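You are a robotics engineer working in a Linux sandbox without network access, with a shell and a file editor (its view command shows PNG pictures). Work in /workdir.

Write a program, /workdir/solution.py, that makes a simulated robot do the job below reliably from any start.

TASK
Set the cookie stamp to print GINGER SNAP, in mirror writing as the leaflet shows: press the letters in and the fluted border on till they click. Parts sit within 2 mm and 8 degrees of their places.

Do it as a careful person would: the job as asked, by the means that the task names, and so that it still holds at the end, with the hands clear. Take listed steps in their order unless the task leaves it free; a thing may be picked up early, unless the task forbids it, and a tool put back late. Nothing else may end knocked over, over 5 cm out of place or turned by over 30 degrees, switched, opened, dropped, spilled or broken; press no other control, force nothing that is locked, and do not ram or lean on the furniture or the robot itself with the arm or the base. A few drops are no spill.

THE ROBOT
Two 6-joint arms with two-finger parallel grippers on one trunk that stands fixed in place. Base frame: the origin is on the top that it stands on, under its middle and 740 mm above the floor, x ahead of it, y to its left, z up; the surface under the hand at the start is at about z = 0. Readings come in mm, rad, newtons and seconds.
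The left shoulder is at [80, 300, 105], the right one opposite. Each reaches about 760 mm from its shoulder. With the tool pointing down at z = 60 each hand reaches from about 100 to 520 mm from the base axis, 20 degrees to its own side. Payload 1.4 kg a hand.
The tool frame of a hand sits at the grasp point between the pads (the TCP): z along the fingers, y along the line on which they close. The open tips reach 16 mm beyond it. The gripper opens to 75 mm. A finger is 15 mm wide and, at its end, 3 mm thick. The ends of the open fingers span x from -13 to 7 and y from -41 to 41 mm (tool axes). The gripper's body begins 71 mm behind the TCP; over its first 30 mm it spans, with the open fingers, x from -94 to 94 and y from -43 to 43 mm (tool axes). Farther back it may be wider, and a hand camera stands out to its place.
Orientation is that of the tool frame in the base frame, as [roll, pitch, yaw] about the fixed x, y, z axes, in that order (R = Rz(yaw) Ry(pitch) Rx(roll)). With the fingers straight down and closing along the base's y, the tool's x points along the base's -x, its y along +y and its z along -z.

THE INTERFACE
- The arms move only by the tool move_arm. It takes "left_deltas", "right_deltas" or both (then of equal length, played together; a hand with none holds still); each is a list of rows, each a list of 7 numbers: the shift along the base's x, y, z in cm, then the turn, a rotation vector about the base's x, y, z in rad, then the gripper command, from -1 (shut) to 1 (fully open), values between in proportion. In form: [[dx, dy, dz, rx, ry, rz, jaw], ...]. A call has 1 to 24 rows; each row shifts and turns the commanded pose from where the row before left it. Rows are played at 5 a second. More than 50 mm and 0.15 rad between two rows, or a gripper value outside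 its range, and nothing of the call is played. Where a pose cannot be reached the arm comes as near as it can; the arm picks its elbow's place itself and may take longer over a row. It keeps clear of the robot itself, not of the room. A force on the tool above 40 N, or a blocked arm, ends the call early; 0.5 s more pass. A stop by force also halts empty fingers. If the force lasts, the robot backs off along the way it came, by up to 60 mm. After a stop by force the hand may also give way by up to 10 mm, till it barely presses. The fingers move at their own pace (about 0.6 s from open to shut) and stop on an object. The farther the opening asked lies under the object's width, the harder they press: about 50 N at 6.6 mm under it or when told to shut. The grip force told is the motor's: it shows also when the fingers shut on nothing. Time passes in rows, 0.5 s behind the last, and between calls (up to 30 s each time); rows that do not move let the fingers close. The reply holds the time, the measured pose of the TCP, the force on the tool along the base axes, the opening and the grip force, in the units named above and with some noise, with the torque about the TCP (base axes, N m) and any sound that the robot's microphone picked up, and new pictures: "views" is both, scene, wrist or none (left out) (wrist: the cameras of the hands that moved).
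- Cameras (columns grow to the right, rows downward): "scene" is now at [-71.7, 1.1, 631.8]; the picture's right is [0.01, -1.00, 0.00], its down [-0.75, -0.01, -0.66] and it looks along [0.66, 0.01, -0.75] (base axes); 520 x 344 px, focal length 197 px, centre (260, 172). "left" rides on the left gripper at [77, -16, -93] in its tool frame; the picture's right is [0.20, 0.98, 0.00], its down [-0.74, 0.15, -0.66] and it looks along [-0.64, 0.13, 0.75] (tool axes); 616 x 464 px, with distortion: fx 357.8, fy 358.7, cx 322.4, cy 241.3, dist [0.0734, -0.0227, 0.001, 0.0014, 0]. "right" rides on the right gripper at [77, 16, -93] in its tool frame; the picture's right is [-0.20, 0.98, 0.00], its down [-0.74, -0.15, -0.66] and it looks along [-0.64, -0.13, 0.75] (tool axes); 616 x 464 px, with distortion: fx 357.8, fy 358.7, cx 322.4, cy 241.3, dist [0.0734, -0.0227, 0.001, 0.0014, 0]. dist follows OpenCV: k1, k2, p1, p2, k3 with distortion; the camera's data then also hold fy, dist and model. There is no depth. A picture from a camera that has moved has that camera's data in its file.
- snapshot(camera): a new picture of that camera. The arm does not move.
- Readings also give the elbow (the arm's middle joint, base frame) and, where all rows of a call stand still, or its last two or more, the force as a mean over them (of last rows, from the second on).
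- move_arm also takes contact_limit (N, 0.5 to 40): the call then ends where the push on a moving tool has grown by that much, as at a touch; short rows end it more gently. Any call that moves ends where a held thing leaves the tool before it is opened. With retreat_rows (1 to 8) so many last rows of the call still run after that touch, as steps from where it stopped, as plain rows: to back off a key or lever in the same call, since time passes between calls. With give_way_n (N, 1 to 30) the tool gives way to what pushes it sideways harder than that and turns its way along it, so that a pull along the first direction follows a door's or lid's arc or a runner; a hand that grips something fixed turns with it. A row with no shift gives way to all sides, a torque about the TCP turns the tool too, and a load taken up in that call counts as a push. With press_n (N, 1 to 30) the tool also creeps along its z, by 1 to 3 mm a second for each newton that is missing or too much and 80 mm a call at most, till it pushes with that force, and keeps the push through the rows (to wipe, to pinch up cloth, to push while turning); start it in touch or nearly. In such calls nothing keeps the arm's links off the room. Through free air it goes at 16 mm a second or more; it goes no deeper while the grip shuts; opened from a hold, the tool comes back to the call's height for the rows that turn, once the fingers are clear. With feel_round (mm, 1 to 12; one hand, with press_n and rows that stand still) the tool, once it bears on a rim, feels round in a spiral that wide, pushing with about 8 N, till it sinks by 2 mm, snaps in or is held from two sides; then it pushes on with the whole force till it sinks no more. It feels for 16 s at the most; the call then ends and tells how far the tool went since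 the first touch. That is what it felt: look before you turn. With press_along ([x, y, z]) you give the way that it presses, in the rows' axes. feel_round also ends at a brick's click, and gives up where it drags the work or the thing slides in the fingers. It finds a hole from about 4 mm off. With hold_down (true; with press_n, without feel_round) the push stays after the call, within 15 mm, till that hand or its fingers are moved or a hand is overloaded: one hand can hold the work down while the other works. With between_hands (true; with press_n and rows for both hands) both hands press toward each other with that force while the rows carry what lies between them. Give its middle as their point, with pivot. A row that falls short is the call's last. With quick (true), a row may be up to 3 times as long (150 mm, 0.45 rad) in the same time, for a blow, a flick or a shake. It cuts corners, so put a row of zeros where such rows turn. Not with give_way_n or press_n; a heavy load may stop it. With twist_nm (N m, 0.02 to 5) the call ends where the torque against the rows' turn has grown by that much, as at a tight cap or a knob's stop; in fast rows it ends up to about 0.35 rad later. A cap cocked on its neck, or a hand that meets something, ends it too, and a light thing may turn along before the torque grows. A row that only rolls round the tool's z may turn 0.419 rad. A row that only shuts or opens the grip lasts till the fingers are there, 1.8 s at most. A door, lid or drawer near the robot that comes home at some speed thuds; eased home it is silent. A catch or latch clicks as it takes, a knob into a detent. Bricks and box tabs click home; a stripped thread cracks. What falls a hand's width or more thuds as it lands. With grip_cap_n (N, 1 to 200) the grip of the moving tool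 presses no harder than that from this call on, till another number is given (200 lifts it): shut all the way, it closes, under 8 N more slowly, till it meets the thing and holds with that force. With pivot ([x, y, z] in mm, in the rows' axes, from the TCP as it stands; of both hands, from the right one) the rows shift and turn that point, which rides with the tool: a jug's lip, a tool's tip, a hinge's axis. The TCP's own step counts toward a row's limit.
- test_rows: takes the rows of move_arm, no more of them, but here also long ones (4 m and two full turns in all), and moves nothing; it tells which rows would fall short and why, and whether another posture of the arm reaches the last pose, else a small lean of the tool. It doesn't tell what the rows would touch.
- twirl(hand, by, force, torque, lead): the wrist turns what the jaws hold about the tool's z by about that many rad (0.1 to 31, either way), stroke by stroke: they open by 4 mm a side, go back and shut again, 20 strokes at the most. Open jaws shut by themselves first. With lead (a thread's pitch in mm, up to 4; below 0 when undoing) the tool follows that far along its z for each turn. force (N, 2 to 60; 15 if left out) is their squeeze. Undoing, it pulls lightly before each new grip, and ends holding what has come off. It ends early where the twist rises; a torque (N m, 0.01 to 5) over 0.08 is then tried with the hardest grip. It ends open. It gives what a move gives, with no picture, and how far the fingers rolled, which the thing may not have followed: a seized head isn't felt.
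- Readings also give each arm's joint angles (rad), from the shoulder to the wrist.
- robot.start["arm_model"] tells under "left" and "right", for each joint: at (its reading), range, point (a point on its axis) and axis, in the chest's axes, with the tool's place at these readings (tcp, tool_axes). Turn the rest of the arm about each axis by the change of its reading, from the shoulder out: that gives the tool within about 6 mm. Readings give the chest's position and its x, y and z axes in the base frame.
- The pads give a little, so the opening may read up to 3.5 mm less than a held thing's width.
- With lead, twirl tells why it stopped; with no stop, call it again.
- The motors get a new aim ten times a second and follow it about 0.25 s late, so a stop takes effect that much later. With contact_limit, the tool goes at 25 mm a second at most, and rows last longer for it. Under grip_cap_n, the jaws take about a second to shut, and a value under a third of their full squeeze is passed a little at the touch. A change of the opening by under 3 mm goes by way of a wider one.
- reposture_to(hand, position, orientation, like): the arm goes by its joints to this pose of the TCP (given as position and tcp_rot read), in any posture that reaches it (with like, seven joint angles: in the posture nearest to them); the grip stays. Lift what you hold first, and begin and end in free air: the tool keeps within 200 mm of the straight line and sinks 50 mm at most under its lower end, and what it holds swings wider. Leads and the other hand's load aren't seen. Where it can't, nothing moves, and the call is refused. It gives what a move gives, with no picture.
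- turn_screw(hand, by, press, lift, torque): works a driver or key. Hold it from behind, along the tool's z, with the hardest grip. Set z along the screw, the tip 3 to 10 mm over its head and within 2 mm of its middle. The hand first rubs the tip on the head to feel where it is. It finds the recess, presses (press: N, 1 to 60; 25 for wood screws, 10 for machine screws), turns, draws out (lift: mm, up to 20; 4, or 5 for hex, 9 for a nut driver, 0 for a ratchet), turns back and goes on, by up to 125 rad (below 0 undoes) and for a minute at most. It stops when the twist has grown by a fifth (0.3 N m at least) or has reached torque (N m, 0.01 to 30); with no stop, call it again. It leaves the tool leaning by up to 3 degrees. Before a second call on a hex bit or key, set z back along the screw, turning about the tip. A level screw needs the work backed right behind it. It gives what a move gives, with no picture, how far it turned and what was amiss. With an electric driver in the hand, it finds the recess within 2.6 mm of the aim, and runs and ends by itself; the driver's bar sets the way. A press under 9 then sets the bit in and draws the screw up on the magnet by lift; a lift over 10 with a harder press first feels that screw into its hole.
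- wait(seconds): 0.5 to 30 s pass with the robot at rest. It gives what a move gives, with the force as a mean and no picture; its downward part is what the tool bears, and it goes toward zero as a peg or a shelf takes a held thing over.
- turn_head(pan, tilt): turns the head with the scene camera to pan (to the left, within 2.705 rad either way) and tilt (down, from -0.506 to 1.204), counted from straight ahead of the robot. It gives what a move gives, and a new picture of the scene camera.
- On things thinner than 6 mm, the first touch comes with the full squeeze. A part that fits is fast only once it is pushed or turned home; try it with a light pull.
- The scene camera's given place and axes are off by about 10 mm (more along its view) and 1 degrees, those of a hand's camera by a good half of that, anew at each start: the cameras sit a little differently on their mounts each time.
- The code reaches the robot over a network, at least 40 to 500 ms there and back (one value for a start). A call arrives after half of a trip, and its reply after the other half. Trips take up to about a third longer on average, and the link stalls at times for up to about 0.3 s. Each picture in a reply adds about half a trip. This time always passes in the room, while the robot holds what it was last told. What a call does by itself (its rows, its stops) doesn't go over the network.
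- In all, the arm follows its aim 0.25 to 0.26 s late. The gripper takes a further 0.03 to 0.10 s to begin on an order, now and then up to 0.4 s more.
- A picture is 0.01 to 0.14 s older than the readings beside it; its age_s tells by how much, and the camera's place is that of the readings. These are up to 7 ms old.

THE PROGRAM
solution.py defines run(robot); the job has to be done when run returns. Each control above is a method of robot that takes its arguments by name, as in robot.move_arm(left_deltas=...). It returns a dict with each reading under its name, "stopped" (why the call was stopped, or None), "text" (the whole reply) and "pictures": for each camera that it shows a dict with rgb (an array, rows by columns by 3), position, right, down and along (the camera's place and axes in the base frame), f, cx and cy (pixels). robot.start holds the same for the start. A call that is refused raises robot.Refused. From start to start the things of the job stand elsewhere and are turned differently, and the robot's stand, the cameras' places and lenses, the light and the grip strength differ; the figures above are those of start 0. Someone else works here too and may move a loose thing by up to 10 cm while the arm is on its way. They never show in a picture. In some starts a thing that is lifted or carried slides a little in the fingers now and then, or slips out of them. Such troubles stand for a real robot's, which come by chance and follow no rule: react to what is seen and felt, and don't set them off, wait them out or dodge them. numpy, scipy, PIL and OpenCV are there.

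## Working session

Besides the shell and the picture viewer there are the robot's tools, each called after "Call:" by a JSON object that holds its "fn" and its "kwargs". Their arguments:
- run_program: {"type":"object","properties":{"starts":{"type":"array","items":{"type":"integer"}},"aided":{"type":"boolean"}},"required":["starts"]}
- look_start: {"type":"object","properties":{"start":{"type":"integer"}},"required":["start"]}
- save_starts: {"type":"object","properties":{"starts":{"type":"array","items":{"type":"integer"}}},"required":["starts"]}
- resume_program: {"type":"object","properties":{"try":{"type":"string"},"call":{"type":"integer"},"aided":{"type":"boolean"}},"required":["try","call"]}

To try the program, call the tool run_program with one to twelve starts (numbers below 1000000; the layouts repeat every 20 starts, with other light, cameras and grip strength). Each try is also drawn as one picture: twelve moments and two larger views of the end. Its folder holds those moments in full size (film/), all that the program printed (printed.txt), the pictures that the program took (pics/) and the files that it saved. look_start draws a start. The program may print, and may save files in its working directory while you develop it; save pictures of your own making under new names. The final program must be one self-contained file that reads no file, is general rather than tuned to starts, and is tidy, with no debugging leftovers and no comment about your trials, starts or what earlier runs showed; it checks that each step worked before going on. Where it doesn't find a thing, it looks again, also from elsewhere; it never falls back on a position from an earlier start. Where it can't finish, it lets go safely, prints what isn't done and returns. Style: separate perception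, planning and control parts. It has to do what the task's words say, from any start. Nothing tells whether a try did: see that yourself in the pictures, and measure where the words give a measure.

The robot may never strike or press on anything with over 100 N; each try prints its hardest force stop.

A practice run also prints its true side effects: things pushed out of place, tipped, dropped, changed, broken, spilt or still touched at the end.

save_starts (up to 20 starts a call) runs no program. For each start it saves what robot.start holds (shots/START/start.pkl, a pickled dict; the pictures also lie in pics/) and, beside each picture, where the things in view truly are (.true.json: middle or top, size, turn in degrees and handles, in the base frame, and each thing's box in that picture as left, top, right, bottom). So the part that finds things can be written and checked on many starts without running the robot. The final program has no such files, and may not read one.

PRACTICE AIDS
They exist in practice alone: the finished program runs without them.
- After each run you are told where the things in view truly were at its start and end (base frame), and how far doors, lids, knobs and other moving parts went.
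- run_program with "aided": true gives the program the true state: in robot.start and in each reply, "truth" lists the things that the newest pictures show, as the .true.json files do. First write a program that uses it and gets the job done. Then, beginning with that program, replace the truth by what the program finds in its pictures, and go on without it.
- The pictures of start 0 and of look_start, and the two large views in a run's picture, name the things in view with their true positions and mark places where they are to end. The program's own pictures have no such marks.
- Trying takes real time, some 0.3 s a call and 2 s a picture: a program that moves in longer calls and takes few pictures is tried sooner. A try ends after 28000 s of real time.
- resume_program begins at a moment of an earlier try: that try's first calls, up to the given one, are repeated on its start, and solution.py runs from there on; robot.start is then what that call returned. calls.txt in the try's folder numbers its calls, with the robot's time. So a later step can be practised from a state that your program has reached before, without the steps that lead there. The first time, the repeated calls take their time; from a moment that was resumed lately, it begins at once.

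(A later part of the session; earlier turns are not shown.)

```bash
cd /workdir; cat src/f_*.py
```

```text
# ======================================================================================
# Planning
# ======================================================================================

JOINTS = [0, 1, 3, 4, 5, 6]
LETTER_OPENING, BORDER_OPENING = 34.0, 18.0


class Trouble(Exception):
    """A step did not work; the job looks again and plans anew."""


def from_segment(points, start, end):
    run = end - start
    part = np.clip(((points - start) * run).sum(-1) / (run * run).sum(-1), 0, 1)
    return norm(points - start - part[..., None] * run, axis=-1)


class ArmModel:
    """An arm's kinematics, with the errors of its readings and its camera's place on the hand."""

    def __init__(self, start, side):
        model, chest = start['arm_model'][side], np.array(start['chest position'])
        self.side, self.at, self.range = side, np.array(model['at'])[JOINTS], np.array(model['range'])[JOINTS]
        self.point, self.axis = np.array(model['point'])[JOINTS] + chest, unit(np.array(model['axis'])[JOINTS])
        self.home = pose(model['tcp'] + chest, Rotation.from_matrix(np.transpose(model['tool_axes'])).as_matrix())
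        self.offsets, self.stand = np.zeros(6), np.eye(4)
        point, axis = self.point, self.axis
        wrist = point[4] + axis[4] * np.linalg.lstsq(np.c_[axis[4], -axis[5]], point[5] - point[4], rcond=None)[0][0]
        links = np.diff([*point[:4], wrist], axis=0)
        links -= np.outer(links @ axis[1], axis[1])
        self.wrist, self.shoulder, self.links = apply(inv(self.home), wrist), norm(links[0, :2]), norm(links[1:], axis=1)
        self.sign = np.sign(np.diag(self.angles(self.forward(self.at + .01 * np.eye(6))) - self.angles(self.home)))
        self.zero = self.at - self.sign * self.angles(self.home)
        self.mount = self.given_mount = inv(read_pose(start, side)) @ camera_pose(start['pictures'][side])

    def chain(self, joints, count):
        matrix = np.eye(4)
        for i in range(count):
            turn = spin(self.axis[i], np.degrees(joints[..., i] - self.at[i]))
            turn[..., :3, 3] = self.point[i] - turn[..., :3, :3] @ self.point[i]
            matrix = matrix @ turn
        return matrix

    def forward(self, joints):
        """The tool's pose as the robot reads it."""
        return self.chain(joints, 6) @ self.home

    def angles(self, tools):
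        """The arm's angles in closed form: a turning plane with three links, then two turns of the wrist."""
        x, y, z = np.moveaxis(tools[..., :3, 3] + tools[..., :3, :3] @ self.wrist - [*self.point[0, :2], self.point[1, 2]], -1, 0)
        azimuth = np.arctan2(y, x)
        local = spin(Z, -np.degrees(azimuth)) @ tools
        pitch, aside = np.arctan2(local[..., 0, 2], -local[..., 2, 2]), np.arcsin(np.clip(local[..., 1, 2], -1, 1))
        ahead = local[..., 0, :3] * np.cos(pitch)[..., None] + local[..., 2, :3] * np.sin(pitch)[..., None]
        upper, lower, hand = self.links
        out, up = np.hypot(x, y) - self.shoulder - hand * np.sin(pitch), z + hand * np.cos(pitch)
        bend = np.arccos(np.clip((out ** 2 + up ** 2 - upper ** 2 - lower ** 2) / (2 * upper * lower), -1, 1))
        rise = np.arctan2(up, out) + np.arctan2(lower * np.sin(bend), upper + lower * np.cos(bend))
        return np.stack([azimuth, rise, bend, pitch - rise + bend, aside, np.arctan2(ahead[..., 1], -ahead[..., 0])], -1)

    def inverse(self, tools):
        return self.zero + self.sign * self.angles(tools)

    def tool(self, joints):
        """The tool's true pose."""
        return self.stand @ self.forward(joints + self.offsets)

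    def joints(self, tools):
        return self.inverse(inv(self.stand) @ tools) - self.offsets

    def margin(self, joints):
        """How far (rad) the joints are from their limits and the elbow from being straight."""
        room = np.minimum(joints - self.range[:, 0], self.range[:, 1] - joints).min(-1)
        return np.minimum(room, (joints[..., 2] - self.zero[2] - max(-self.offsets[2], 0)) * .5 - .12)

    def within_reach(self, tool):
        """The joints for a pose in free air; at the end of the arm's reach the fingers point outward a little."""
        tip = apply(tool, TIP * Z)
        axis = unit(np.cross(tip - self.point[0], Z))
        joints = self.joints(pose(tip) @ spin(axis, np.arange(0, 20.)) @ pose(-tip) @ tool)
        return joints[(np.minimum(self.margin(joints), .04) - .006 * np.arange(20)).argmax()]

    def wrist_gap(self, joints, solids):
        """How far (mm) the wrist stays from solids."""
        points = apply(self.chain(joints, 4), self.point[3:5])
        return np.min([gap(solid, points).min(-1) for solid in solids], 0) - 50

    def self_gap(self, joints):
        """How far (mm) the hand is from where the robot stops it for its own body's sake."""
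        points = apply(self.forward(joints), np.r_[grid([-94, 0], [-45, 45], [-71, -100]), [(0, 0, 15), (90, 0, -90), (70, 0, -120)]])
        shoulder, elbow = apply(self.chain(joints, 1), self.point[1:2]), apply(self.chain(joints, 2), self.point[2:3])
        upper_arm = from_segment(points, shoulder, elbow) - np.repeat([92, 80], [8, 3])
        column = from_segment(points, self.point[0] * [1, 1, 0], self.point[0] * [1, 1, 0] + 110 * Z) - 80
        pole = norm(points[..., :2] + [30, 0], axis=-1) - 125
        return np.min([upper_arm, column, pole], (0, -1))

    def calibrate(self, sightings, guess, doubt):
        """Fits the readings' errors to sightings: shots, each with the stamp's pose in the camera's frame.

        doubt tells how far (mm) the stamp may be from the guess. Returns the stamp and the worst miss.
        """
        joints, stamps = np.array([shot.joints for shot, _ in sightings]), np.array([seen for _, seen in sightings])

        def misses(values):
            self.offsets, self.stand = values[:6], twist(values[6:12])
            stamp = levelled(guess, STAMP_HEIGHT) @ shift(*values[12:14], 0) @ spin(Z, values[14])
            return stamp, untwist(inv(stamp) @ self.tool(joints) @ self.mount @ stamps) / np.repeat([1, .007], 3)

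        spread = np.repeat([.05, 5, .01, doubt], [6, 3, 3, 3])
        best = least_squares(lambda values: np.r_[misses(values)[1].ravel(), values / spread], np.zeros(15),
                             x_scale=spread, loss='soft_l1')
        stamp, errors = misses(best.x)
        return stamp, norm(errors, axis=1).max()


def read_pose(reading, side):
    return pose(reading[side + '_position'], Rotation.from_euler('xyz', reading[side + '_tcp_rot']).as_matrix())


def raised(matrix, height):
    return shift(0, 0, height) @ matrix


def clearance(tools, points, solids, floor=0.):
    """How far points on the tool stay from solids and over a floor, for each pose (up to 40 mm)."""
    gaps = np.empty(len(tools))
    for first in range(0, len(tools), 500):
        places = apply(tools[first:first + 500], points).astype(np.float32)
        least, middle = np.minimum(places[..., 2].min(1) - floor, 40), places.mean(1)
        radius = norm(points - points.mean(0), axis=1).max()
        for solid in solids:
            near = gap(solid, middle) < radius + 40
            least[near] = np.minimum(least[near], gap(solid.astype(np.float32), places[near]).min(1))
        gaps[first:first + 500] = least
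    return gaps


def opening_for(part):
    return BORDER_OPENING if part.name == BORDER_NAME else LETTER_OPENING


def grips_for(name):
    """The poses of the tool, in a part's frame, in which it may be gripped."""
    if name == BORDER_NAME:
        x, side, turn, tilt = grid([-10, 10], [-1, 1], [0, 180], steps(20, 10)).T
        tips = shift(x, side * WALL_MIDDLE[1], BORDER_HEIGHT - 11) @ spin(Z, turn)
    elif name == TIPPED:
        turn, tilt = grid([0, 90, 180, 270], np.arange(-180, 180, 6)).T
        return pose(MIDDLE) @ spin(Z, turn) @ spin(Y, -tilt) @ DOWN @ shift(0, 0, -TIP - 1)
    else:
        turn, tilt = grid([0, 90, 180, 270], np.arange(-45, 36, 5)).T
        tips = spin(Z, turn) @ shift(tilt / 6 - 1.5, 0, 15 + .08 * np.abs(tilt))
    return tips @ spin(Y, -tilt) @ DOWN @ shift(0, 0, -TIP)


def squared(grip, planned):
    """A grip as it is once the fingers have shut and turned the part to face them."""
    axis = planned[:3, 1]
    result = pose(grip[:3, 3], twist(np.r_[0, 0, 0, np.cross(grip[:3, 1], axis)])[:3, :3] @ grip[:3, :3])
    return pose(axis * (axis @ apply(planned, TIP * Z) - axis @ apply(result, TIP * Z))) @ result


def tool_tilt(tools):
    """Degrees between the fingers and straight down."""
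    return 180 - lean(tools)


Pick = namedtuple('Pick', 'cost arm part grip')
Put = namedtuple('Put', 'cost pose seat')


class Planner:
    """Chooses views, grips, places to put things and ways between them."""

    FLOOR, STOPOVER, HOPELESS = 32., 8., 100.

    def __init__(self, world, arms, permits):
        """permits(arm, tool) tells whether the robot lets a hand come down to a pose."""
        self.world, self.arms, self.permits, self.failures = world, arms, permits, []
        self.parking, self.parked = {}, {}
        for arm in arms:
            self.choose_parking(arm)

    def choose_parking(self, arm):
        """A posture out to the arm's own side, as far as there is room, and a box round the arm there."""
        azimuths = np.arange(35, -15, -5) * np.sign(arm.point[0, 1])
        tools, room = shift(*arm.point[0, :2], 0) @ spin(Z, azimuths) @ shift(220, 0, 160) @ DOWN, self.world.room()
        spare = np.minimum(clearance(tools, PALM, room), arm.wrist_gap(arm.joints(tools), room))
        tool = tools[np.minimum(spare, 20).argmax()]
        points = np.r_[apply(tool, PALM), arm.point[0] + grid([-110, 45], [-45, 45], [0])][:, :2]
        self.parking[arm], self.parked[arm] = arm.joints(tool), box((*points.min(0) - 10, 0), (*points.max(0) + 10, 500))

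    def obstacles(self, arm, but=None):
        leaflet = self.world.leaflet_solid() - [0, 0, 0, self.world.leaflet_doubt]
        others = [self.parked[other] for other in self.arms if other is not arm]
        return [leaflet, *self.world.solids(but)[1:], *self.world.room(), *others]

    def effort(self, arm, tools, opening, solids):
        """The cost of working at tool poses: near limits, near things, or where it went wrong before."""
        flat = tools.reshape(-1, 4, 4)
        cost, joints = np.full(len(flat), np.inf), arm.joints(flat)
        margin = np.minimum(arm.margin(joints), arm.margin(arm.joints(raised(flat, 22))) + .02)
        able = (margin > .02) & (tool_tilt(flat) < 48)
        own, room = arm.self_gap(joints[able]), clearance(flat[able], hand_points(opening), solids)
        room = np.minimum(room, arm.wrist_gap(joints[able], self.world.room()))
        cost[able] = (16 * np.maximum(.22 - margin[able], 0) + .2 * np.maximum(12 - own, 0) + .4 * np.maximum(7 - room, 0)
                      + 3 * np.maximum(2 - room, 0) + np.where((own < -50) | (room < -2), np.inf, 0)
                      + (tool_tilt(flat[able]) / 22) ** 2)
        for other, tool in self.failures:
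            if other is arm:
                cost += 3 * (norm(flat[:, :3, 3] - tool[:3, 3], axis=1) < 25) * (norm(flat[:, :3, :3] - tool[:3, :3], axis=(1, 2)) < .3)
        return cost.reshape(tools.shape[:-2])

    def seating(self, arm, part, grips, seats):
        """For each grip, the cost of setting the part into the best of its seats, and which that is."""
        if not len(seats):
            return np.full(len(grips), np.inf), np.zeros(len(grips), int)
        tools = (levelled(self.world.stamp, STAMP_HEIGHT) @ seats)[:, None] @ grips
        cost = self.effort(arm, tools, opening_for(part), self.obstacles(arm, part))
        outward = np.degrees(np.arcsin(-grips[:, 2, 0]))
        usable = (np.abs(grips[:, 1, 1]) > .97) & (tool_tilt(grips) < 38)
        if part.name != BORDER_NAME:
            usable &= apply(grips, FINGER[[0, 4]])[..., 2].min(1) > SOCKET_DEPTH + .5
        return np.where(usable, cost.min(0) + .12 * np.maximum(8 - outward, 0), np.inf), cost.argmin(0)

    def rests(self, part):
        """Level poses on bare table, clear of everything else."""
        half = part.shape.corners[-1, :2] + (4 if part.name == BORDER_NAME else 10)
        outline = np.vstack([rectangle(half * size, 8, 7) for size in (.6, 1)])
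        x, y, turn = grid(np.arange(130, 490, 20), steps(340, 20), np.arange(0, 360, 30)).T
        rests = shift(x, y, 0) @ spin(Z, turn)
        cells = np.round((apply(rests, outline)[..., :2] - TABLE[0, 0, :2]) / CELL).astype(int)
        bare = cv2.erode(self.world.bare, np.ones((5, 5)))[cells[..., 0], cells[..., 1]].min(1)
        room = clearance(rests, outline, self.world.solids(part) + self.world.room(), -40)
        fitness = np.minimum(room, 25) - 60 * np.maximum(.5 - bare, 0) - np.abs(y) / 60
        spots = []
        while len(spots) < 20 and fitness.max() > -10:
            here = norm(rests[:, :2, 3] - rests[fitness.argmax(), :2, 3], axis=1)
            spots.append(np.flatnonzero((here < 1) & (fitness > fitness.max() - 10)))
            fitness[here < 45] = -np.inf
        spots = np.concatenate(spots or [np.zeros(0, int)])
        return rests[spots], .15 * np.maximum(20 - room[spots], 0) + 12 * np.maximum(.5 - bare[spots], 0)

    def onward(self, part, rests, seats):
        """The cost of the next step from poses on the table: to seat the part or, lying, to right it."""
        cost, upright = np.full(len(rests), self.HOPELESS), lean(rests[0]) < 1
        grips = grips_for(('I' if part.name == TIPPED else part.name) if upright else TIPPED)
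        for arm in self.arms:
            if upright and len(seats):
                later = self.seating(arm, part, grips, seats)[0]
            else:
                later = np.where(tool_tilt(grips) < (1 if upright else 56), 0, np.inf)
            later[tool_tilt(rests[0] @ grips) > 38] = np.inf
            for index in np.argsort(later)[:min(6, np.isfinite(later).sum())]:
                now = self.effort(arm, rests @ grips[index], opening_for(part), self.obstacles(arm, part))
                cost = np.minimum(cost, now + later[index])
        return cost + (0 if upright else self.STOPOVER)

    def stopovers(self, part, seats):
        """A function that gives the best way to put the part on the table from a grip."""
        rests, crowding = self.rests(part)
        faces = [np.eye(4)] + [spin(axis, turn) for axis in (X, Y) for turn in (90, -90) if part.name != BORDER_NAME]

        def grounded(turned):
            return raised(turned, -apply(turned, part.shape.corners)[:, 2].min()) if lean(turned) > 1 else turned

        @lru_cache
        def onward(face):
            return self.onward(part, rests @ grounded(faces[face]), seats)

        def best(arm, grip):
            puts = [Put(np.inf, None, None)]
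            for index, face in enumerate(faces if len(rests) else ()):
                tool = face @ grip
                excess = max(tool_tilt(tool) - 33, 0)
                if excess < 23 and abs(tool[2, 1]) < .3:
                    poses = rests @ grounded(spin(unit(np.cross(Z, tool[:3, 2]) + 1e-9), excess) @ face)
                    cost = self.effort(arm, poses @ grip, opening_for(part), self.obstacles(arm, part))
                    cost += onward(index) + crowding + self.STOPOVER + (excess / 12) ** 2
                    puts.append(Put(cost.min(), poses[cost.argmin()], None))
            return min(puts, key=lambda put: put.cost)

        return best

    def choose_pick(self, part, seats):
        """The arm and the grip with which a part gets to its seat most easily."""
        grips, options = grips_for(part.name), []
        for arm in self.arms:
            tools, inward = part.pose @ grips, pose(3 * unit((arm.point[0] - part.middle) * [1, 1, 0]))
            cost = self.effort(arm, tools, opening_for(part), self.obstacles(arm, part))
            seating = self.seating(arm, part, grips, seats)[0]
            for i in np.flatnonzero(np.isfinite(cost) & (np.abs(tools[:, 2, 1]) < .5)):
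                if arm.self_gap(arm.joints(tools[i])) > 0 or self.permits(arm, inward @ tools[i]):
                    options.append((cost[i], seating[i], arm, grips[i]))
        picks = [Pick(cost + seating, arm, part, grip) for cost, seating, arm, grip in options]
        best, stopover = min(picks, key=lambda pick: pick.cost, default=Pick(np.inf, None, part, None)), None
        for cost, _, arm, grip in sorted(options, key=lambda option: option[0]):
            if cost + self.STOPOVER < best.cost:
                stopover = stopover or self.stopovers(part, seats)
                best = min(best, Pick(cost + stopover(arm, grip).cost, arm, part, grip), key=lambda pick: pick.cost)
        return best

    def choose_put(self, arm, part, grip, seats):
        """Where a held part goes: into a seat if it can, else onto the table for a new grip."""
        (cost,), (index,) = self.seating(arm, part, grip[None], seats)
        puts = [Put(cost - 3, None, seats[index])] if np.isfinite(cost) else []
        if cost > self.STOPOVER:
            puts.append(self.stopovers(part, seats)(arm, grip))
        return min(puts, key=lambda put: put.cost)

    def choose_press(self, target, opening):
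        """The arm, and the tool's pose in a target's frame, to press on it with the fingers closing along its y."""
        turn, tilt = grid([0, 180] if opening else [0, 90, 180, 270], steps(30, 10)).T
        poses = spin(Z, turn) @ spin(Y, -tilt) @ DOWN
        tips = apply(poses, FINGER[[0, 4]] * [1, 0, 1])
        lowest = np.exp(-tips[..., 2:]) / np.exp(-tips[..., 2:]).sum(1, keepdims=True)
        poses = pose(-(tips * lowest).sum(1)) @ poses
        costs = np.array([self.effort(arm, raised(target @ poses, 10), opening, self.obstacles(arm))
                          for arm in self.arms]) + turn % 180 / 90
        if not np.isfinite(costs.min()):
            raise Trouble('the place to press is out of reach')
        arm, index = np.unravel_index(costs.argmin(), costs.shape)
        return self.arms[arm], poses[index]

    def safety(self, arm, joints, points):
        """How much room (mm) the hand has in postures that it passes through."""
        room = clearance(arm.tool(joints), points, self.obstacles(arm), self.FLOOR)
        wrist = arm.wrist_gap(joints, self.world.room())
        return np.min([room, wrist, arm.self_gap(joints) + 15, 400 * arm.margin(joints) + 15], 0)

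    def choose_view(self, views, gains, now, points, room):
        """The safe view with the most gain for the way there, and that gain."""
        gains = gains * .4 ** views.uses / (1 + .4 * np.abs(views.joints - now).max(1))
        gains *= np.clip(self.safety(views.arm, views.joints, points) - room, 0, 1)
        return gains.argmax(), gains.max()

    def route(self, arm, start, goal, points):
        """Postures that lead to a goal with room all the way, if need be over higher and nearer ones."""
        def eased(joints, up, back):
            tool = arm.tool(joints)
            return arm.joints(pose(up * Z - back * unit((tool[:3, 3] - arm.point[0]) * [1, 1, 0])) @ tool)

        ways = [[goal]]
        for up, back in ((30, 0), (30, 50), (0, -50), (70, 0), (70, 70), (70, -70), (30, 120), (120, 140), (130, -60)):
            first, last = eased(start, up, back), eased(goal, up, back)
            ways += [[eased((start + goal) / 2, up, back), goal], [first, goal], [last, goal], [first, last, goal]]
        ends = np.minimum(self.safety(arm, np.array([start, goal]), points) - 1, 18)
        best, most = None, -6
        for way in ways:
            path = np.vstack([np.linspace(a, b, 3 + int(np.abs(b - a).max() / .04)) for a, b in zip([start] + way, way)])
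            places = arm.tool(path)[:, :3, 3]
            needed = np.min([end + .1 * norm(places - place, axis=1) for end, place in zip(ends, places[[0, -1]])], 0)
            spare = (self.safety(arm, path, points) - np.minimum(needed, 18)).min()
            if spare >= 0:
                return way
            if spare > most:
                best, most = way, spare
        if best is None:
            raise Trouble('no free way')
        return best


class Views:
    """Postures from which a hand's camera looks down on the table."""

    def __init__(self, arm, shot):
        self.arm, self.lens = arm, Picture(shot, arm.mount, hand_solids(JAW_OPEN))
        rows, columns = self.lens.valid.shape
        flat = (grid(range(rows), range(columns))[:, ::-1] - self.lens.centre) / self.lens.focal
        seen = self.lens.sees(apply(arm.mount, 300 * np.c_[flat, np.ones(len(flat))])).reshape(rows, columns)
        self.mask = cv2.erode(seen.astype(np.float32), np.ones((31, 31)))
        azimuth, radius, height, turn, tilt, aside = np.random.default_rng(0).uniform(
            (-110, 130, 80, -115, -45, -25), (110, 540, 210, 115, 20, 25), (9000, 6)).T
        tools = (shift(*arm.point[0, :2], 0) @ spin(Z, azimuth) @ shift(radius, 0, height)
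                 @ spin(Z, turn) @ spin(Y, -tilt) @ spin(X, aside) @ DOWN)
        joints = arm.joints(tools)
        self.joints = joints[(arm.margin(joints) > .12) & (arm.self_gap(joints) > 20) & (tools[:, 0, 3] > 60)]
        self.uses = np.zeros(len(self.joints))

    def showing(self, points):
        """For each posture and point, whether the point is in the picture."""
        return self.lens.sample(self.mask, self.lens.pixels(apply(inv(self.arm.tool(self.joints)), points)))

    def quality(self, points):
        """For each posture and point, how well the camera sees it, and from how far."""
        rays = points - (self.arm.tool(self.joints) @ self.arm.mount)[:, None, :3, 3]
        return view_quality(rays) * self.showing(points), norm(rays, axis=-1)

    def of_whole(self, points):
        """For each posture, how good a close view of all of some points it gives."""
        quality, distance = self.quality(points)
        return quality.mean(1) ** 3 * np.clip(1.6 - distance.mean(1) / 300, 0, 1)

    def of_cells(self, interest):
        """For each posture, how much of what is of interest on the table it shows."""
        near = norm(CELLS - self.arm.point[0], axis=1) < 680
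        cells = np.argsort(-interest * near)[:1200]
        return sum(self.quality(CELLS[some] + SIGN)[0] @ interest[some] for some in np.array_split(cells, 8))
```

```bash
cd /workdir; sed -n 1,330p src/g_*.py
```

```text
# ======================================================================================
# Control
# ======================================================================================

HOVER, STILL = 44.0, [0.0] * 6
BACKLASH = np.array([0, 4.3, 1.3, 8.1, 9.4, 9.9]) / 1000
Shot = namedtuple('Shot', 'data joints width')


def rows_through(poses):
    return np.c_[np.diff(poses[:, :3, 3], axis=0) / 10, untwist(poses[1:] @ inv(poses[:-1]))[:, 3:]]


def with_jaw(rows, opening):
    return [[*map(float, row), 2 * opening / JAW_OPEN - 1] for row in rows]


class Arm:
    """Moves one arm. Its joints lag and stick, so every move starts from the latest reading."""

    def __init__(self, robot, side, listener):
        self.robot, self.side, self.listener = robot, side, listener
        self.model, self.opening, self.slack = ArmModel(robot.start, side), JAW_OPEN, np.zeros(6)
        self.take(robot.start)

    @property
    def tool(self):
        return self.model.tool(self.joints)

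    def take(self, reply):
        self.joints = self.model.inverse(read_pose(reply, self.side))
        self.width, self.force = reply[self.side + '_grip_width'], np.array(reply[self.side + '_contact_force'])
        self.stopped = bool(reply.get('stopped'))
        if reply.get('heard'):
            self.listener(str(reply['heard']), apply(self.tool, TIP * Z))

    def snapshot(self):
        data = self.robot.snapshot(camera=self.side)['pictures'][self.side]
        self.joints = self.model.inverse(camera_pose(data) @ inv(self.model.given_mount))
        return Shot(data, self.joints, self.width)

    def picture(self, shot):
        tool = self.model.tool(shot.joints)
        return Picture(shot.data, tool @ self.model.mount, [placed(solid, tool) for solid in hand_solids(round(shot.width))])

    def play(self, rows, **options):
        """Plays rows, as many calls as it takes. Tells whether they ran to their end."""
        rows = with_jaw(rows, self.opening)
        for first in range(0, len(rows), 24):
            reply = self.robot.move_arm(**{self.side + '_deltas': rows[first:first + 24]}, **options)
            self.take(reply)
            if self.stopped or any('out of reach' in key for key in reply):
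                self.slack = np.zeros(6)
                return False
        return True

    def may_reach(self, tool):
        """Whether the robot would let the hand come down to a pose. Nothing moves."""
        above, goal = self.model.joints(raised(tool, np.array([HOVER, 0])))
        poses = self.model.forward(np.r_[np.linspace(self.joints, above, 17)[:-1], np.linspace(above, goal, 5)])
        reply = self.robot.test_rows(**{self.side + '_deltas': with_jaw(rows_through(poses), LETTER_OPENING)})
        return 'every row is in reach' in reply

    def grip(self, opening):
        self.opening = opening
        self.play([STILL] * 2)

    def follow(self, way, pace=42, **options):
        """Goes through postures, by at most pace (mm) a row. A joint that turns back first takes up its backlash."""
        rows = []
        for start, end in zip([self.joints] + way, way):
            extra = (BACKLASH * np.sign(end - start) - self.slack) * np.minimum(np.abs(end - start) / .005, 1)
            self.slack = np.clip(self.slack + extra + end - start, -BACKLASH, BACKLASH)
            for count in range(1, 200):
                leg = rows_through(self.model.forward(np.r_[[start], np.linspace(start, end, count + 1)[1:] + extra]))
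                if norm(leg[:, :3], axis=1).max() < pace / 10 and norm(leg[:, 3:], axis=1).max() < .14:
                    break
            rows += list(leg)
        return self.play(rows + [STILL] * (len(rows) > 2), **options)

    def move(self, tool, **options):
        """A short move near things."""
        joints = self.model.within_reach(tool)
        if self.model.margin(joints) < -.1 or apart(tool, self.tool)[0] > 130:
            raise Trouble('out of reach')
        return self.follow([joints], 14, **options)

    def error(self, tool):
        """How far the fingertips are from a pose: sideways and in height (mm), and in angle (degrees)."""
        step = apply(tool, TIP * Z) - apply(self.tool, TIP * Z)
        return np.array([norm(step[:2]), abs(step[2]), apart(tool, self.tool)[1]])

    def settle(self, tool, tolerance, guarded=False):
        """Creeps up on a pose. Tells whether nothing stood in the way."""
        before, reachable = self.force, self.model.tool(self.model.within_reach(tool))
        for _ in range(6):
            if (self.error(reachable) < tolerance).all():
                break
            long_way = guarded and self.error(reachable)[:2].max() > 4
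            free = self.move(tool, **({'contact_limit': 14} if long_way else {}))
            if not free or norm(self.force - before) > 20:
                return False
        return True

    def lower(self, tool, heights):
        """Comes down over a pose in steps, so that friction keeps its direction. Tells whether the way was free."""
        before = self.force
        for height in heights:
            goal = raised(tool, height)
            aside = (apply(goal, TIP * Z) - apply(self.tool, TIP * Z)) * [1, 1, 0]
            if not self.move(pose(-.2 * aside) @ goal) or norm(self.force - before) > 20:
                return False
        return apply(self.tool, TIP * Z)[2] - apply(goal, TIP * Z)[2] < 6

    def push(self, force, **options):
        self.play([STILL] * 3, press_n=force, press_along=[0, 0, -1], **options)
        self.slack = np.zeros(6)


# ======================================================================================
# The job
# ======================================================================================

class Job:
    """Works with one arm at a time, the other parked, and looks before and after every step."""

    def __init__(self, robot):
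        self.robot, self.arms = robot, {side: Arm(robot, side, self.hear) for side in ('left', 'right')}
        self.arm = self.world = self.planner = self.held = self.grip = self.picture = None
        self.views = {}

    def hear(self, sounds, place):
        if self.world:
            self.world.hear(sounds, place)

    # ---- getting about ----

    def outline(self):
        """The points of the hand and of what it holds."""
        points = hand_points(max(self.arm.opening, self.arm.width))
        return np.r_[points, apply(inv(self.grip), self.held.shape.points[::3, :3])] if self.held else points

    def travel(self, goal):
        """Goes to a posture through free air. Where it meets something, it backs off the way it came."""
        arm = self.arm
        for _ in range(3):
            start = arm.joints
            arrived = arm.follow(self.planner.route(arm.model, start, goal, self.outline()))
            self.check_hold()
            if arm.stopped:
                back = start - arm.joints
                arm.follow([arm.joints + back * min(.2 / max(np.abs(back).max(), .01), 1)], 20)
                break
            if arrived and np.abs(arm.joints - goal).max() < .15:
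                return
        raise Trouble('the arm does not get there')

    def hover(self, tool):
        self.travel(self.arm.model.within_reach(raised(tool, HOVER)))
        return self.look()

    def rise(self):
        """Goes straight up, till the hand and its load are over everything on the table."""
        for _ in range(3):
            tool = self.arm.tool
            beside_stamp = norm((tool - self.world.stamp)[:2, 3]) < 150
            height = (68 if beside_stamp else 54) - apply(tool, self.outline())[:, 2].min()
            if height < 8:
                return
            self.arm.move(raised(tool, height + 2))

    def use(self, side):
        if self.arm and self.arm.side != side:
            self.park()
        self.arm = self.arms[side]

    def park(self):
        self.rise()
        self.arm.opening = JAW_OPEN
        self.travel(self.planner.parking[self.arm.model])

    # ---- looking ----

    def look(self, may_slide=True):
        self.check_hold()
        picture = self.picture = self.arm.picture(self.arm.snapshot())
        if self.held:
            tool = self.arm.tool
            self.held.pose = tool @ inv(self.grip)
            found = find_held(picture, self.held, tool, self.world.on_stamp(), may_slide)
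            if found is not None:
                self.held.pose, self.held.seen, self.grip = found, picture, inv(found) @ tool
            picture.solids += self.held.solids()
        self.world.observe(picture, self.held)
        return picture

    def go_to_view(self, gains, least=0., sides=None, room=20):
        """Goes to the best view by gains(views), if that is worth it and can be got to."""
        options = []
        for side in sides or ([self.arm.side] if self.held else self.views):
            arm, views = self.arms[side], self.views[side]
            points = self.outline() if self.held else hand_points(JAW_OPEN)
            index, gain = self.planner.choose_view(views, gains(views), arm.joints, points, room)
            options.append((gain * (1 if arm is self.arm else .4), side, index))
        gain, side, index = max(options)
        if gain <= least:
            return False
        views = self.views[side]
        views.uses[index] += 1
        self.use(side)
        self.rise()
        if not self.held:
            self.arm.opening = JAW_OPEN
        try:
            self.travel(views.joints[index])
        except Trouble:
            views.uses += 5 * (np.abs(views.joints - views.joints[index])[:, :3].max(1) < .25)
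            return False
        return True

    def explore(self, least=0., sides=None):
        return self.go_to_view(lambda views: views.of_cells(self.world.interest), least, sides) and self.look()

    def view_stamp(self):
        """A picture that shows the stamp, looked for more and more widely."""
        for attempt in range(8):
            corners = apply(self.world.stamp, PLATE.corners)
            if attempt < 2:
                self.go_to_view(lambda views: views.of_whole(corners))
            else:
                self.world.wonder_about(corners.mean(0), 90, 3)
                self.go_to_view(lambda views: views.of_cells(self.world.interest))
            if self.look() is self.world.stamp_seen:
                return self.world.stamp_seen
        raise Trouble('the stamp is not to be seen')

    def survey(self):
        """Finds the table's sides, the leaflet and the stamp with the head's camera."""
        def glance(pan, tilt):
            return Picture(self.robot.turn_head(pan=pan, tilt=tilt)['pictures']['scene'])

        sides = find_table_sides([Picture(self.robot.start['pictures']['scene']), glance(.7, .95), glance(-.7, .95)])
        world = World(shift(560, 0, 0), None, sides)
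        self.planner = Planner(world, [arm.model for arm in self.arms.values()],
                               lambda model, tool: self.arms[model.side].may_reach(tool))
        for arm in self.arms.values():
            arm.follow([self.planner.parking[arm.model]])
        for pan, tilt in ((0, .9), (.3, .8), (-.3, .8), (0, .7)):
            picture = glance(pan, tilt)
            leaflet, match = find_leaflet(picture, world.leaflet, (340, 20, 0), (30, 10, 15, 5), (8, 4, 4, 2))
            stamp = spot_stamp(picture, [placed(LEAFLET_SOLID, leaflet)])
            if match > .55 and stamp is not None:
                world.leaflet, world.stamp, self.world = leaflet, stamp @ spin(Z, 180 * (stamp[0, 0] < 0)), world
                return
        raise Trouble('the stamp and its leaflet are not to be seen')

    def calibrate(self, side):
        """Learns an arm's errors from views of the stamp in unlike postures. Returns those views and the stamp's pose."""
        self.use(side)
        arm, world, first = self.arm, self.world, self.robot.start['pictures'][side]
        given, shots, sightings = arm.model.given_mount, [], []
        arm.model.mount = find_mount([first], given, self.robot.start[side + '_grip_width'])
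        self.views[side] = Views(arm.model, first)

        def unlike(views):
            distances = [norm(views.joints - shot.joints, axis=1) for shot, _ in sightings]
            novelty = np.min([np.full(len(views.joints), 2), *distances], 0)
            return views.of_whole(apply(world.stamp, PLATE.corners)) ** .5 * novelty ** 2

        for _ in range(24):
            self.go_to_view(unlike, sides=[side], room=35)
            shots.append(arm.snapshot())
            picture = arm.picture(shots[-1])
            fit = find_stamp(picture, world.stamp, (), [world.leaflet_solid()], slack=5)
            if fit.share < .85 or fit.count < 150:
                continue
            world.stamp = levelled(fit.pose, STAMP_HEIGHT)
            sightings = sightings[-6:] + [(shots[-1], picture.view @ fit.pose)]
            if len(sightings) == 7:
                arm.model.mount = find_mount([shot.data for shot in shots], given, arm.width)
                world.stamp, miss = arm.model.calibrate(sightings, world.stamp, 200)
                if miss < 5:
                    return sightings, world.stamp
                arm.model.offsets, arm.model.stand = np.zeros(6), np.eye(4)
        raise Trouble(f'the {side} camera gets no steady view of the stamp')

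    def prepare(self):
        """Brings both arms to agree on where the stamp is, then looks over the table."""
        self.survey()
        world, found = self.world, {arm: self.calibrate(side) for side, arm in self.arms.items()}
        first, second = (stamp for _, stamp in found.values())
        middle = first @ twist(untwist(inv(first) @ second) / 2)
        for arm, (sightings, stamp) in found.items():
            if moved(first, second, 45, 5) or arm.model.calibrate(sightings, middle, .2)[1] > 6:
                arm.model.calibrate(sightings, stamp, 200)
        for arm, (sightings, _) in found.items():
            for shot, _ in sightings:
                world.observe(arm.picture(shot))
        for side, arm in reversed(self.arms.items()):
            for _ in range(3):
                sheet = apply(world.leaflet, LEAFLET_CELLS[200::3])
                if world.leaflet_doubt and self.go_to_view(lambda views: views.showing(sheet).mean(1) ** 3, 0, [side]):
                    self.look()
            own = np.sign(arm.model.point[0, 1]) * CELLS[:, 1] > -30
            for _ in range(7):
                if world.lacking() or not world.named(BORDER_NAME):
                    if self.go_to_view(lambda views: views.of_cells(world.interest * own), 8, [side]):
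                        self.look()
        world.leaflet_doubt = min(world.leaflet_doubt, 8)

    def locate(self, name):
        """The parts that may be the one of that name."""
        world = self.world
        for attempt in range(24):
            parts = world.named(name) or (world.named(TIPPED) if name != BORDER_NAME else [])
            if parts and (attempt > 1 or not set(parts) & set(world.doubtful())):
                return parts
            for part in world.doubtful():
                world.wonder_about(part.middle, 20, 20 if part in parts else 5)
            self.explore()
        return []

    # ---- handling ----

    def check_hold(self):
        if self.held and self.arm.width < (1.2 if self.held.name == BORDER_NAME else 8):
            self.held.pose, lost, self.held = self.arm.tool @ inv(self.grip), self.held, None
            self.world.forget(lost)
            raise Trouble('it slipped out of the fingers')
```

```bash
cd /workdir; sed -n 331,600p src/g_*.py; cat devwrap.py
```

```text
    def hover_over(self, part, grip):
        """Gets the open hand over a part as it is seen from there."""
        model, name, failures = self.arm.model, part.name, self.planner.failures

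        def cost():
            return self.planner.effort(model, part.pose @ grip, self.arm.opening, self.planner.obstacles(model, part))

        planned_cost = cost()
        for _ in range(3):
            planned = part.pose
            failures.append((model, planned @ grip))
            if self.hover(planned @ grip) is not part.seen:
                self.world.forget(part)
                raise Trouble('it is not where it was')
            failures.pop()
            if part.name != name or not cost() < planned_cost + 6:
                break
            if not moved(part.pose, planned):
                return
        raise Trouble('it lies otherwise than thought')

    def pick_up(self, pick):
        self.use(pick.arm.side)
        arm, part, grip, name = self.arm, pick.part, pick.grip, pick.part.name
        self.rise()
        arm.opening = opening_for(part)
        self.hover_over(part, grip)
        planned = part.pose
        self.planner.failures.append((arm.model, planned @ grip))
        arm.settle(raised(planned @ grip, 20), (2, 4, 2.5))
        free = arm.settle(planned @ grip, (1.5, 1.5, 2), guarded=True)
        for _ in range(2):
            self.look()
            if part.name != name or part not in self.world.parts or moved(part.pose, planned):
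                raise Trouble('it has moved')
            if not free or (arm.error(part.pose @ grip) < (2, 1.8, 3)).all():
                break
            free = arm.settle(part.pose @ grip, (1.2, 1.2, 2), guarded=True)
        if (arm.error(part.pose @ grip) > (5, 4.5, 8)).any():
            raise Trouble('the fingers do not get round it')
        arm.grip(0)
        if not (1.2 < arm.width < 6 if name == BORDER_NAME else 12 < arm.width < 23):
            arm.grip(opening_for(part))
            raise Trouble('the grip missed')
        self.planner.failures.pop()
        self.world.parts = [other for other in self.world.parts if other is not part]
        self.held, self.grip = part, squared(inv(part.pose) @ arm.tool, grip)
        self.rise()
        self.look()

    def let_go(self):
        """Opens the fingers and lifts them off. Returns the part."""
        part, self.held = self.held, None
        part.pose = self.arm.tool @ inv(self.grip)
        self.arm.grip(opening_for(part))
        self.rise()
        return part

    def put_down(self, matrix):
        arm = self.arm
        self.hover(raised(matrix @ self.grip, 10))
        if clearance(matrix[None], self.held.shape.points[:, :3], self.world.solids(), -40)[0] < 4:
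            raise Trouble('the place is taken')
        if apply(matrix @ self.grip, hand_points(arm.width))[:, 2].min() < 0:
            raise Trouble('it has slid in the fingers')
        arm.settle(raised(matrix @ self.grip, 14), (4, 4, 3))
        arm.settle(raised(matrix @ self.grip, -.5), (5, 1.5, 5), guarded=True)
        self.check_hold()
        part = self.let_go()
        self.world.parts.append(part)
        if self.look() is not part.seen:
            self.world.forget(part)

    def offset(self, seat):
        """How far the held part is from a seat: sideways and, at its highest corner, above it."""
        local = inv(self.world.stamp @ seat) @ self.held.pose
        corners = self.held.shape.corners[::2]
        return norm(local[:2, 3]), (apply(local, corners) - corners)[:, 2].max()

    def line_up(self, grip, upper, lower):
        """Brings the tool down close over its pose on the stamp, which grip() gives in the stamp's frame."""
        arm, world = self.arm, self.world
        planned = world.stamp @ grip()
        self.planner.failures.append((arm.model, planned))
        if self.hover(planned) is not world.stamp_seen:
            self.view_stamp()
            raise Trouble('the stamp is not where it was')
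        if moved(world.stamp @ grip(), planned, 14, 10):
            self.planner.failures.pop()
            raise Trouble('the stamp or the part has moved')
        for _ in range(2):
            for heights in (upper, lower):
                if not arm.lower(world.stamp @ grip(), heights):
                    raise Trouble('something is in the way')
                self.look(may_slide=False)
            goal = world.stamp @ grip()
            if arm.error(raised(goal, lower[-1]))[0] > 1.3:
                arm.lower(goal, [lower[-1] - 1.5])
            if (arm.error(raised(goal, lower[-1])) < (2.5, 6, 4)).all():
                return
            arm.move(raised(arm.tool, upper[0] + 8 - lower[-1]))
        raise Trouble('the hand does not come to rest over the stamp')

    def insert(self, seat, key):
        """Lowers the held part over its seat, feels it in and lets go."""
        arm, world = self.arm, self.world
        self.line_up(lambda: seat @ self.grip, (33, 28), (23, 19, 15))
        clicks = world.clicks
        arm.push(3, feel_round=4)
        for force in (10, None):
            if world.clicks <= clicks:
                self.look(may_slide=False)
                aside, above = self.offset(seat)
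                if aside > 2.5 or above > (10.5 if key == BORDER_NAME else 8.5 if force else 7):
                    raise Trouble('it does not go in')
                if force:
                    arm.push(force)
        self.planner.failures.pop()
        world.seat(key)
        self.let_go()
        self.look()

    def press(self, key, force):
        """Presses with the fingertips on a socket's letter, or on both long walls of the border."""
        if key == BORDER_NAME:
            target, opening = BORDER_SEAT @ shift(0, 0, BORDER_HEIGHT) @ spin(Z, 90), 2 * WALL_MIDDLE[0] - 2.4
        else:
            target, opening = SEATS[key] @ shift(0, 0, LETTER_HEIGHT), 0
        for _ in range(4):
            try:
                model, grip = self.planner.choose_press(self.world.stamp @ target, opening)
                self.use(model.side)
                self.rise()
                self.arm.opening = opening
                self.line_up(lambda: target @ grip, (31, 22), (15, 10, 6))
                self.planner.failures.pop()
                self.arm.push(force)
                self.rise()
                self.look()
                return
            except Trouble:
                self.rise()

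    # ---- the steps ----

    def install(self, name, seat, key):
        """Brings a part of that name to its seat, by way of the table if need be. Tells whether it got there."""
        seats = seat @ ways_round(name)
        self.planner.failures.clear()
        for _ in range(16):
            try:
                if not self.held:
                    parts = self.locate(name)
                    if key in self.world.filled:
                        return True
                    picks = [self.planner.choose_pick(part, seats if part.name == name else ()) for part in parts]
                    if not picks or min(pick.cost for pick in picks) >= Planner.HOPELESS:
                        return False
                    self.pick_up(min(picks, key=lambda pick: pick.cost))
                fitting = seats if self.held.name == name else ()
                put = self.planner.choose_put(self.arm.model, self.held, self.grip, fitting)
                if put.seat is not None:
                    self.insert(put.seat, key)
                    return True
                self.put_down(put.pose) if put.pose is not None else self.explore()
            except Trouble:
                self.rise()
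        self.set_down()
        return False

    def set_down(self):
        """Gets rid of what the hand holds, on the table."""
        for _ in range(4):
            try:
                if self.held:
                    put = self.planner.choose_put(self.arm.model, self.held, self.grip, ())
                    self.put_down(put.pose) if put.pose is not None else self.explore()
            except Trouble:
                self.rise()

    def height(self, measure, good, views):
        """How high a part stands over its seat. A bad finding counts only if a second view bears it out."""
        heights = [measure(self.picture)]
        while True:
            found = [height for height in heights if height is not None]
            if min(found, default=np.inf) < good or len(found) == 2 or len(heights) >= (4 if found else views):
                return min(found, default=0)
            heights.append(measure(self.view_stamp()))

    def in_seat(self, key, views):
        """Checks by sight that a part is in its seat. If it stands proud it is pressed; if it is not there, that is noted."""
        world = self.world
        measure, good = (world.check_border, 6) if key == BORDER_NAME else (partial(world.check_socket, socket=key), 2)
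        for force in (12, 22, None):
            height = self.height(measure, good, views)
            if height < good:
                return True
            if height == np.inf or not force:
                world.unseat(key)
                return False
            self.press(key, force)

    def press_home(self):
        """Presses on the seated parts, the likeliest first and ever harder, till all have clicked."""
        world, presses = self.world, Counter()
        while world.owed() > 0 and sum(presses.values()) < 24 and max(world.suspects.values(), default=0) > .002:
            key = max(world.suspects, key=world.suspects.get)
            world.suspects[key] *= .06
            if presses[key] or self.in_seat(key, views=4):
                self.press(key, min(12 + 8 * presses[key], 28))
                presses[key] += 1
        if world.owed() <= 0:
            world.suspects.clear()

    def set_letters(self):
        for socket, seat in enumerate(SEATS):
            if socket not in self.world.filled and self.install(TEXT[socket], seat, socket):
                self.in_seat(socket, views=1)
                self.press_home()
        self.view_stamp()
        for socket in sorted(self.world.filled):
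            self.in_seat(socket, views=4)
        self.press_home()

    def set_border(self):
        if self.install(BORDER_NAME, BORDER_SEAT, BORDER_NAME):
            self.in_seat(BORDER_NAME, views=3)
            self.press_home()

    def undone(self):
        """What is left to do, in words."""
        world = self.world
        if not world:
            return ['the letters and the border are not set']
        return ([f'the letters {" ".join(world.missing())} are not in their sockets'] * bool(world.missing())
                + ['the border is not on'] * (not world.framed)
                + [f'{world.owed()} of the parts did not click'] * (world.owed() > 0))

    def work(self):
        self.prepare()
        for _ in range(4):
            try:
                if self.world.missing():
                    self.set_letters()
                if not self.world.missing() and not self.world.framed:
                    self.set_border()
                self.press_home()
            except Trouble:
                self.rise()

    def finish(self):
        """Leaves the hands empty and clear of the work."""
        if self.arm:
            self.set_down()
            self.park()


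def run(robot):
    job = Job(robot)
    for step in (job.work, job.finish):
        try:
            step()
        except (Trouble, robot.Refused) as trouble:
            print('Stopped:', trouble)
    print('Not done: ' + '; '.join(job.undone()) + '.' if job.undone() else 'The stamp is set to GINGER SNAP.')


# ---- dev wrapper ----
import time as _time, pickle as _pickle, traceback as _tb, functools as _ft, sys as _sys
np.set_printoptions(suppress=True, linewidth=220, precision=1)
_S = {'depth': 0, 'call': 0, 'clock': 0., 'truth': [], 'file': None, 'job': None, 'last': None}
def _log(*a):
    print('%4d %5.0f' % (_S['call'], _S['clock']), '  ' * _S['depth'], *a, file=_S['file'], flush=True)
def _p(m):
    return '(%.1f,%.1f,%.1f h%.0f l%.0f)' % (*m[:3, 3], heading(m), lean(m))
def _t(m):
    return '(%.1f,%.1f,%.1f tilt%.0f)' % (*apply(m, TIP * Z), tool_tilt(m))
def _f(v):
    if isinstance(v, Part): return v.name + _p(v.pose)
    if isinstance(v, Pick): return 'Pick %.1f %s %s %s' % (v.cost, v.arm and v.arm.side, _f(v.part), v.grip is not None and _t(v.part.pose @ v.grip))
    if isinstance(v, Put): return 'Put %.1f %s %s' % (v.cost, v.pose is not None and _p(v.pose), v.seat is not None and _p(v.seat))
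    if isinstance(v, Fit): return 'Fit %.2f %d %s' % (v.share, v.count, v.pose is not None and _p(v.pose))
    if isinstance(v, np.ndarray): return _p(v) if v.shape == (4, 4) else (str(v) if v.size < 9 else 'arr')
    if isinstance(v, (tuple, list)): return '[' + ' '.join(_f(x) for x in v[:8]) + ']'
    if isinstance(v, (float, np.floating)): return '%.2f' % v
    if isinstance(v, (str, int, bool, np.bool_, np.integer, type(None))): return str(v)
    return '.'
def _trace(owner, name, enter=True, args=True):
    fn = getattr(owner, name) if isinstance(owner, type) else owner[name]
    @_ft.wraps(fn)
    def wrapped(*a, **k):
        text = name + ' ' + (' '.join(s for s in map(_f, a) if s != '.') if args else '')
        if enter: _log(text)
        _S['depth'] += enter
        try: r = fn(*a, **k)
        finally: _S['depth'] -= enter
        if not enter: _log(text, '->', _f(r))
        elif _f(r) not in ('None', '.'): _log('<-', name, _f(r))
        return r
    setattr(owner, name, wrapped) if isinstance(owner, type) else owner.__setitem__(name, wrapped)
for _n in 'survey calibrate view_stamp pick_up put_down insert press line_up in_seat install finish let_go go_to_view'.split():
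    _trace(Job, _n)
for _n in 'choose_pick choose_put'.split(): _trace(Planner, _n, False, False)
_trace(World, 'check_socket', False); _trace(World, 'check_border', False); _trace(World, 'hear', False); _trace(World, 'unseat', False); _trace(Arm, 'push', False); _trace(World, 'forget', False); _trace(ArmModel, 'calibrate', False, False); _trace(Job, 'hover_over', True, False); _trace(Job, 'offset', False, False)
for _n in 'find_tipped find_table_sides'.split(): _trace(globals(), _n, False, False)
def _trouble(self, *a):
    _log('TROUBLE', *a); _S['troubles'] = _S.get('troubles', 0) + 1
Trouble.__init__ = _trouble
_settle = Arm.settle
def _settled(self, tool, *a, **k):
    c = _S['call']; r = _settle(self, tool, *a, **k); _log('settle', _t(tool), 'err', self.error(tool), 'n', _S['call'] - c, r); return r
Arm.settle = _settled
_lower = Arm.lower
def _lowered(self, tool, heights):
    r = _lower(self, tool, heights); _log('lower', heights, 'err', self.error(raised(tool, heights[-1])), r); return r
Arm.lower = _lowered
class _Cap(BaseException): pass
_CAP = 1100
def _true(name, m):
    if name == 'stamp': key, c = 'stamp block', apply(m, [0, 0, -17])
    elif name == BORDER_NAME: key, c = 'fluted', apply(m, [0, 0, 14])
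    else: key, c = 'letter ' + ('' if name == '?' else name.lower() + ' block'), apply(m, [0, 0, 13])
    ts = [t for t in _S['truth'] if key in t['name'] and 'pan' not in t['name']]
    if not ts: return ''
    d = min((c - t['centre'] for t in ts), key=norm)
    return '' if norm(d) < 15 else '!!%.0f' % norm(d)
_observe = World.observe
def _observed(self, picture, held=None):
    t = _time.process_time()
    state = dict(call=picture.call, side=picture.side, camera=picture.camera, solids=picture.solids, leaflet=self.leaflet, sides=self.sides, stamp=self.stamp, filled=set(self.filled),
                 parts=[(p.name, p.pose) for p in self.parts], framed=self.framed, held=held and (held.name, held.pose), tool=_S['job'].arm.tool, truth=_S['truth'], grip=_S['job'].grip)
    _pickle.dump(state, _S['dump']); _S['dump'].flush()
    _observe(self, picture, held)
    _log('SEE#%d' % picture.call, 'st' + _p(self.stamp) + _true('stamp', self.stamp) if self.stamp_seen is picture else 'nostamp',
         ' '.join(p.name[:2] + '(%.0f,%.0f|%.1f)' % (*p.middle[:2], p.evidence) + _true(p.name, p.pose) for p in self.parts if p.seen is picture), '| known', ''.join(p.name[0] for p in self.parts),
         '| held %s %s grip%s' % (_f(held), held.seen is picture, untwist(inv(DOWN) @ _S['job'].grip) * np.repeat([1, 57.3], 3)) if held else '', '%.1fs' % (_time.process_time() - t))
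World.observe = _observed
_placed = Arm.picture
def _placed2(self, shot):
    p = _placed(self, shot); p.call, p.side = shot.data['_call'], self.side; return p
Arm.picture = _placed2
class _Spy:
    def __init__(s, robot): s.robot, s.start, s.Refused = robot, robot.start, robot.Refused
    def __getattr__(s, name):
        def call(**k):
            if _S['call'] > _CAP: raise _Cap()
            r = getattr(s.robot, name)(**k); _S['call'] += 1; r['_call'] = _S['call']
            for d in (r.get('pictures') or {}).values(): d['_call'] = _S['call']
            _S['clock'] = r.get('clock', _S['clock'])
            if r.get('truth'): _S['truth'] = r['truth']
            _pickle.dump((name, k, {a: b for a, b in r.items() if a not in ('pictures', 'truth')}), _S['replies']); _S['replies'].flush()
            odd = [str(r[x]).split('): ')[-1][:60] for x in ('stopped', 'heard') if r.get(x)] + [x for x in r if 'out of reach' in x]
            if odd or 'press_n' in k:
                h = [x[:-7] for x in k if x.endswith('_deltas')]
                _log('**', name, odd, *[(r[x + '_position'], r[x + '_contact_force'], r[x + '_grip_width']) for x in h], k.get('press_n', ''))
            return r
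        return call
_run, _init = run, Job.__init__
def _init2(self, robot): _S['job'] = self; _init(self, robot)
Job.__init__ = _init2
def run(robot):
    _S.update(file=open('log.txt', 'w'), dump=open('looks.pkl', 'wb'), replies=open('replies.pkl', 'wb'))
    _pickle.dump({a: b for a, b in robot.start.items() if a != 'pictures'}, _S['replies'])
    try: _run(_Spy(robot))
    except (Exception, _Cap): _log(_tb.format_exc()); print(_tb.format_exc()[-900:])
    print('clicks', _S['job'].world and _S['job'].world.clicks, 'troubles', _S.get('troubles', 0), 'calls', _S['call'], 'clock', _S['clock'], 'cpu %.0f' % _time.process_time())
```

```bash
cd /workdir; grep -nE "TROUBLE|\*\*" keep/019_start100/log.txt | cut -c1-200 | head -70
```

```text
188:  77   193      ** move_arm ['it sank and bears again, or is held from two sides; the comm', 'snap'] ([412.1, 29.9, 58.8], [2.9, -4.3, 5.6], 18.9) 3
216: 100   232      ** move_arm ['it sank and bears again, or is held from two sides; the comm', 'snap'] ([410.9, 66.6, 60.1], [3.1, 2.2, 4.0], 18.8) 3
247: 137   287      ** move_arm ['it sank and bears again, or is held from two sides; the comm', 'snap'] ([413.3, 71.3, 56.4], [0.7, 0.2, 1.7], 19.0) 3
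262: 142   295        TROUBLE it lies otherwise than thought
283: 167   349      ** move_arm ['it sank and bears again, or is held from two sides; the comm', 'snap'] ([415.0, 96.5, 58.3], [-1.1, -0.8, 1.4], 19.0) 3
311: 189   391      ** move_arm ['it sank and bears again, or is held from two sides; the comm', 'snap'] ([414.3, 111.9, 57.4], [0.3, -1.1, 0.2], 18.6) 3
326: 194   400        TROUBLE it lies otherwise than thought
345: 209   432        TROUBLE the stamp is not where it was
354: 213   442        TROUBLE the stamp is not where it was
363: 217   453        TROUBLE the stamp is not where it was
372: 221   462        TROUBLE the stamp is not where it was
397: 255   518      ** move_arm ['it sank and bears again, or is held from two sides; the comm', 'snap'] ([413.9, 133.3, 56.1], [2.3, -2.0, 4.1], 19.0) 3
425: 278   559      ** move_arm ['it sank and bears again, or is held from two sides; the comm', 'snap'] ([375.3, 50.1, 57.6], [1.2, -2.1, 4.1], 18.6) 3
453: 307   602      ** move_arm ['it sank and bears again, or is held from two sides; the comm', 'snap'] ([372.0, 90.4, 59.0], [1.4, 3.5, 5.6], 18.9) 3
484: 343   662      ** move_arm ['it sank and bears again, or is held from two sides; the comm', 'snap, pop'] ([375.0, 91.5, 59.4], [-0.6, -0.2, 1.9], 18.9) 3
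489: 345   665      ** move_arm [] ([373.5, 91.0, 58.0], [-1.7, 4.8, 16.2], 18.9) 10
494: 347   667        ** move_arm ['the force on the tool passed its limit at 40 N (the readings'] ([371.9, 91.0, 57.2], [0.7, 0.3, 5.0], 33.9) 
511: 360   686    ** move_arm [] ([374.4, 85.5, 66.7], [-0.9, -3.4, 16.7], 0.0) 12
530: 375   707    ** move_arm ['snap'] ([374.0, 65.7, 66.4], [0.0, -2.1, 19.3], 0.0) 12
540: 381   717      ** move_arm ['the force on the tool changed by as much as was asked; the c'] ([542.6, 349.7, 47.4], [0.1, -0.3, -0.3], 33.7) 
543: 382   717      TROUBLE the fingers do not get round it
561: 403   752      ** move_arm ['it sank and bears again, or is held from two sides; the comm', 'snap'] ([375.8, 117.5, 59.3], [-0.8, -0.2, 2.2], 18.8) 3
623: 431   794      ** move_arm ['it sank and bears again, or is held from two sides; the comm', 'snap'] ([382.0, 29.8, 56.0], [-3.2, -3.0, -2.2], 2.6) 3
```

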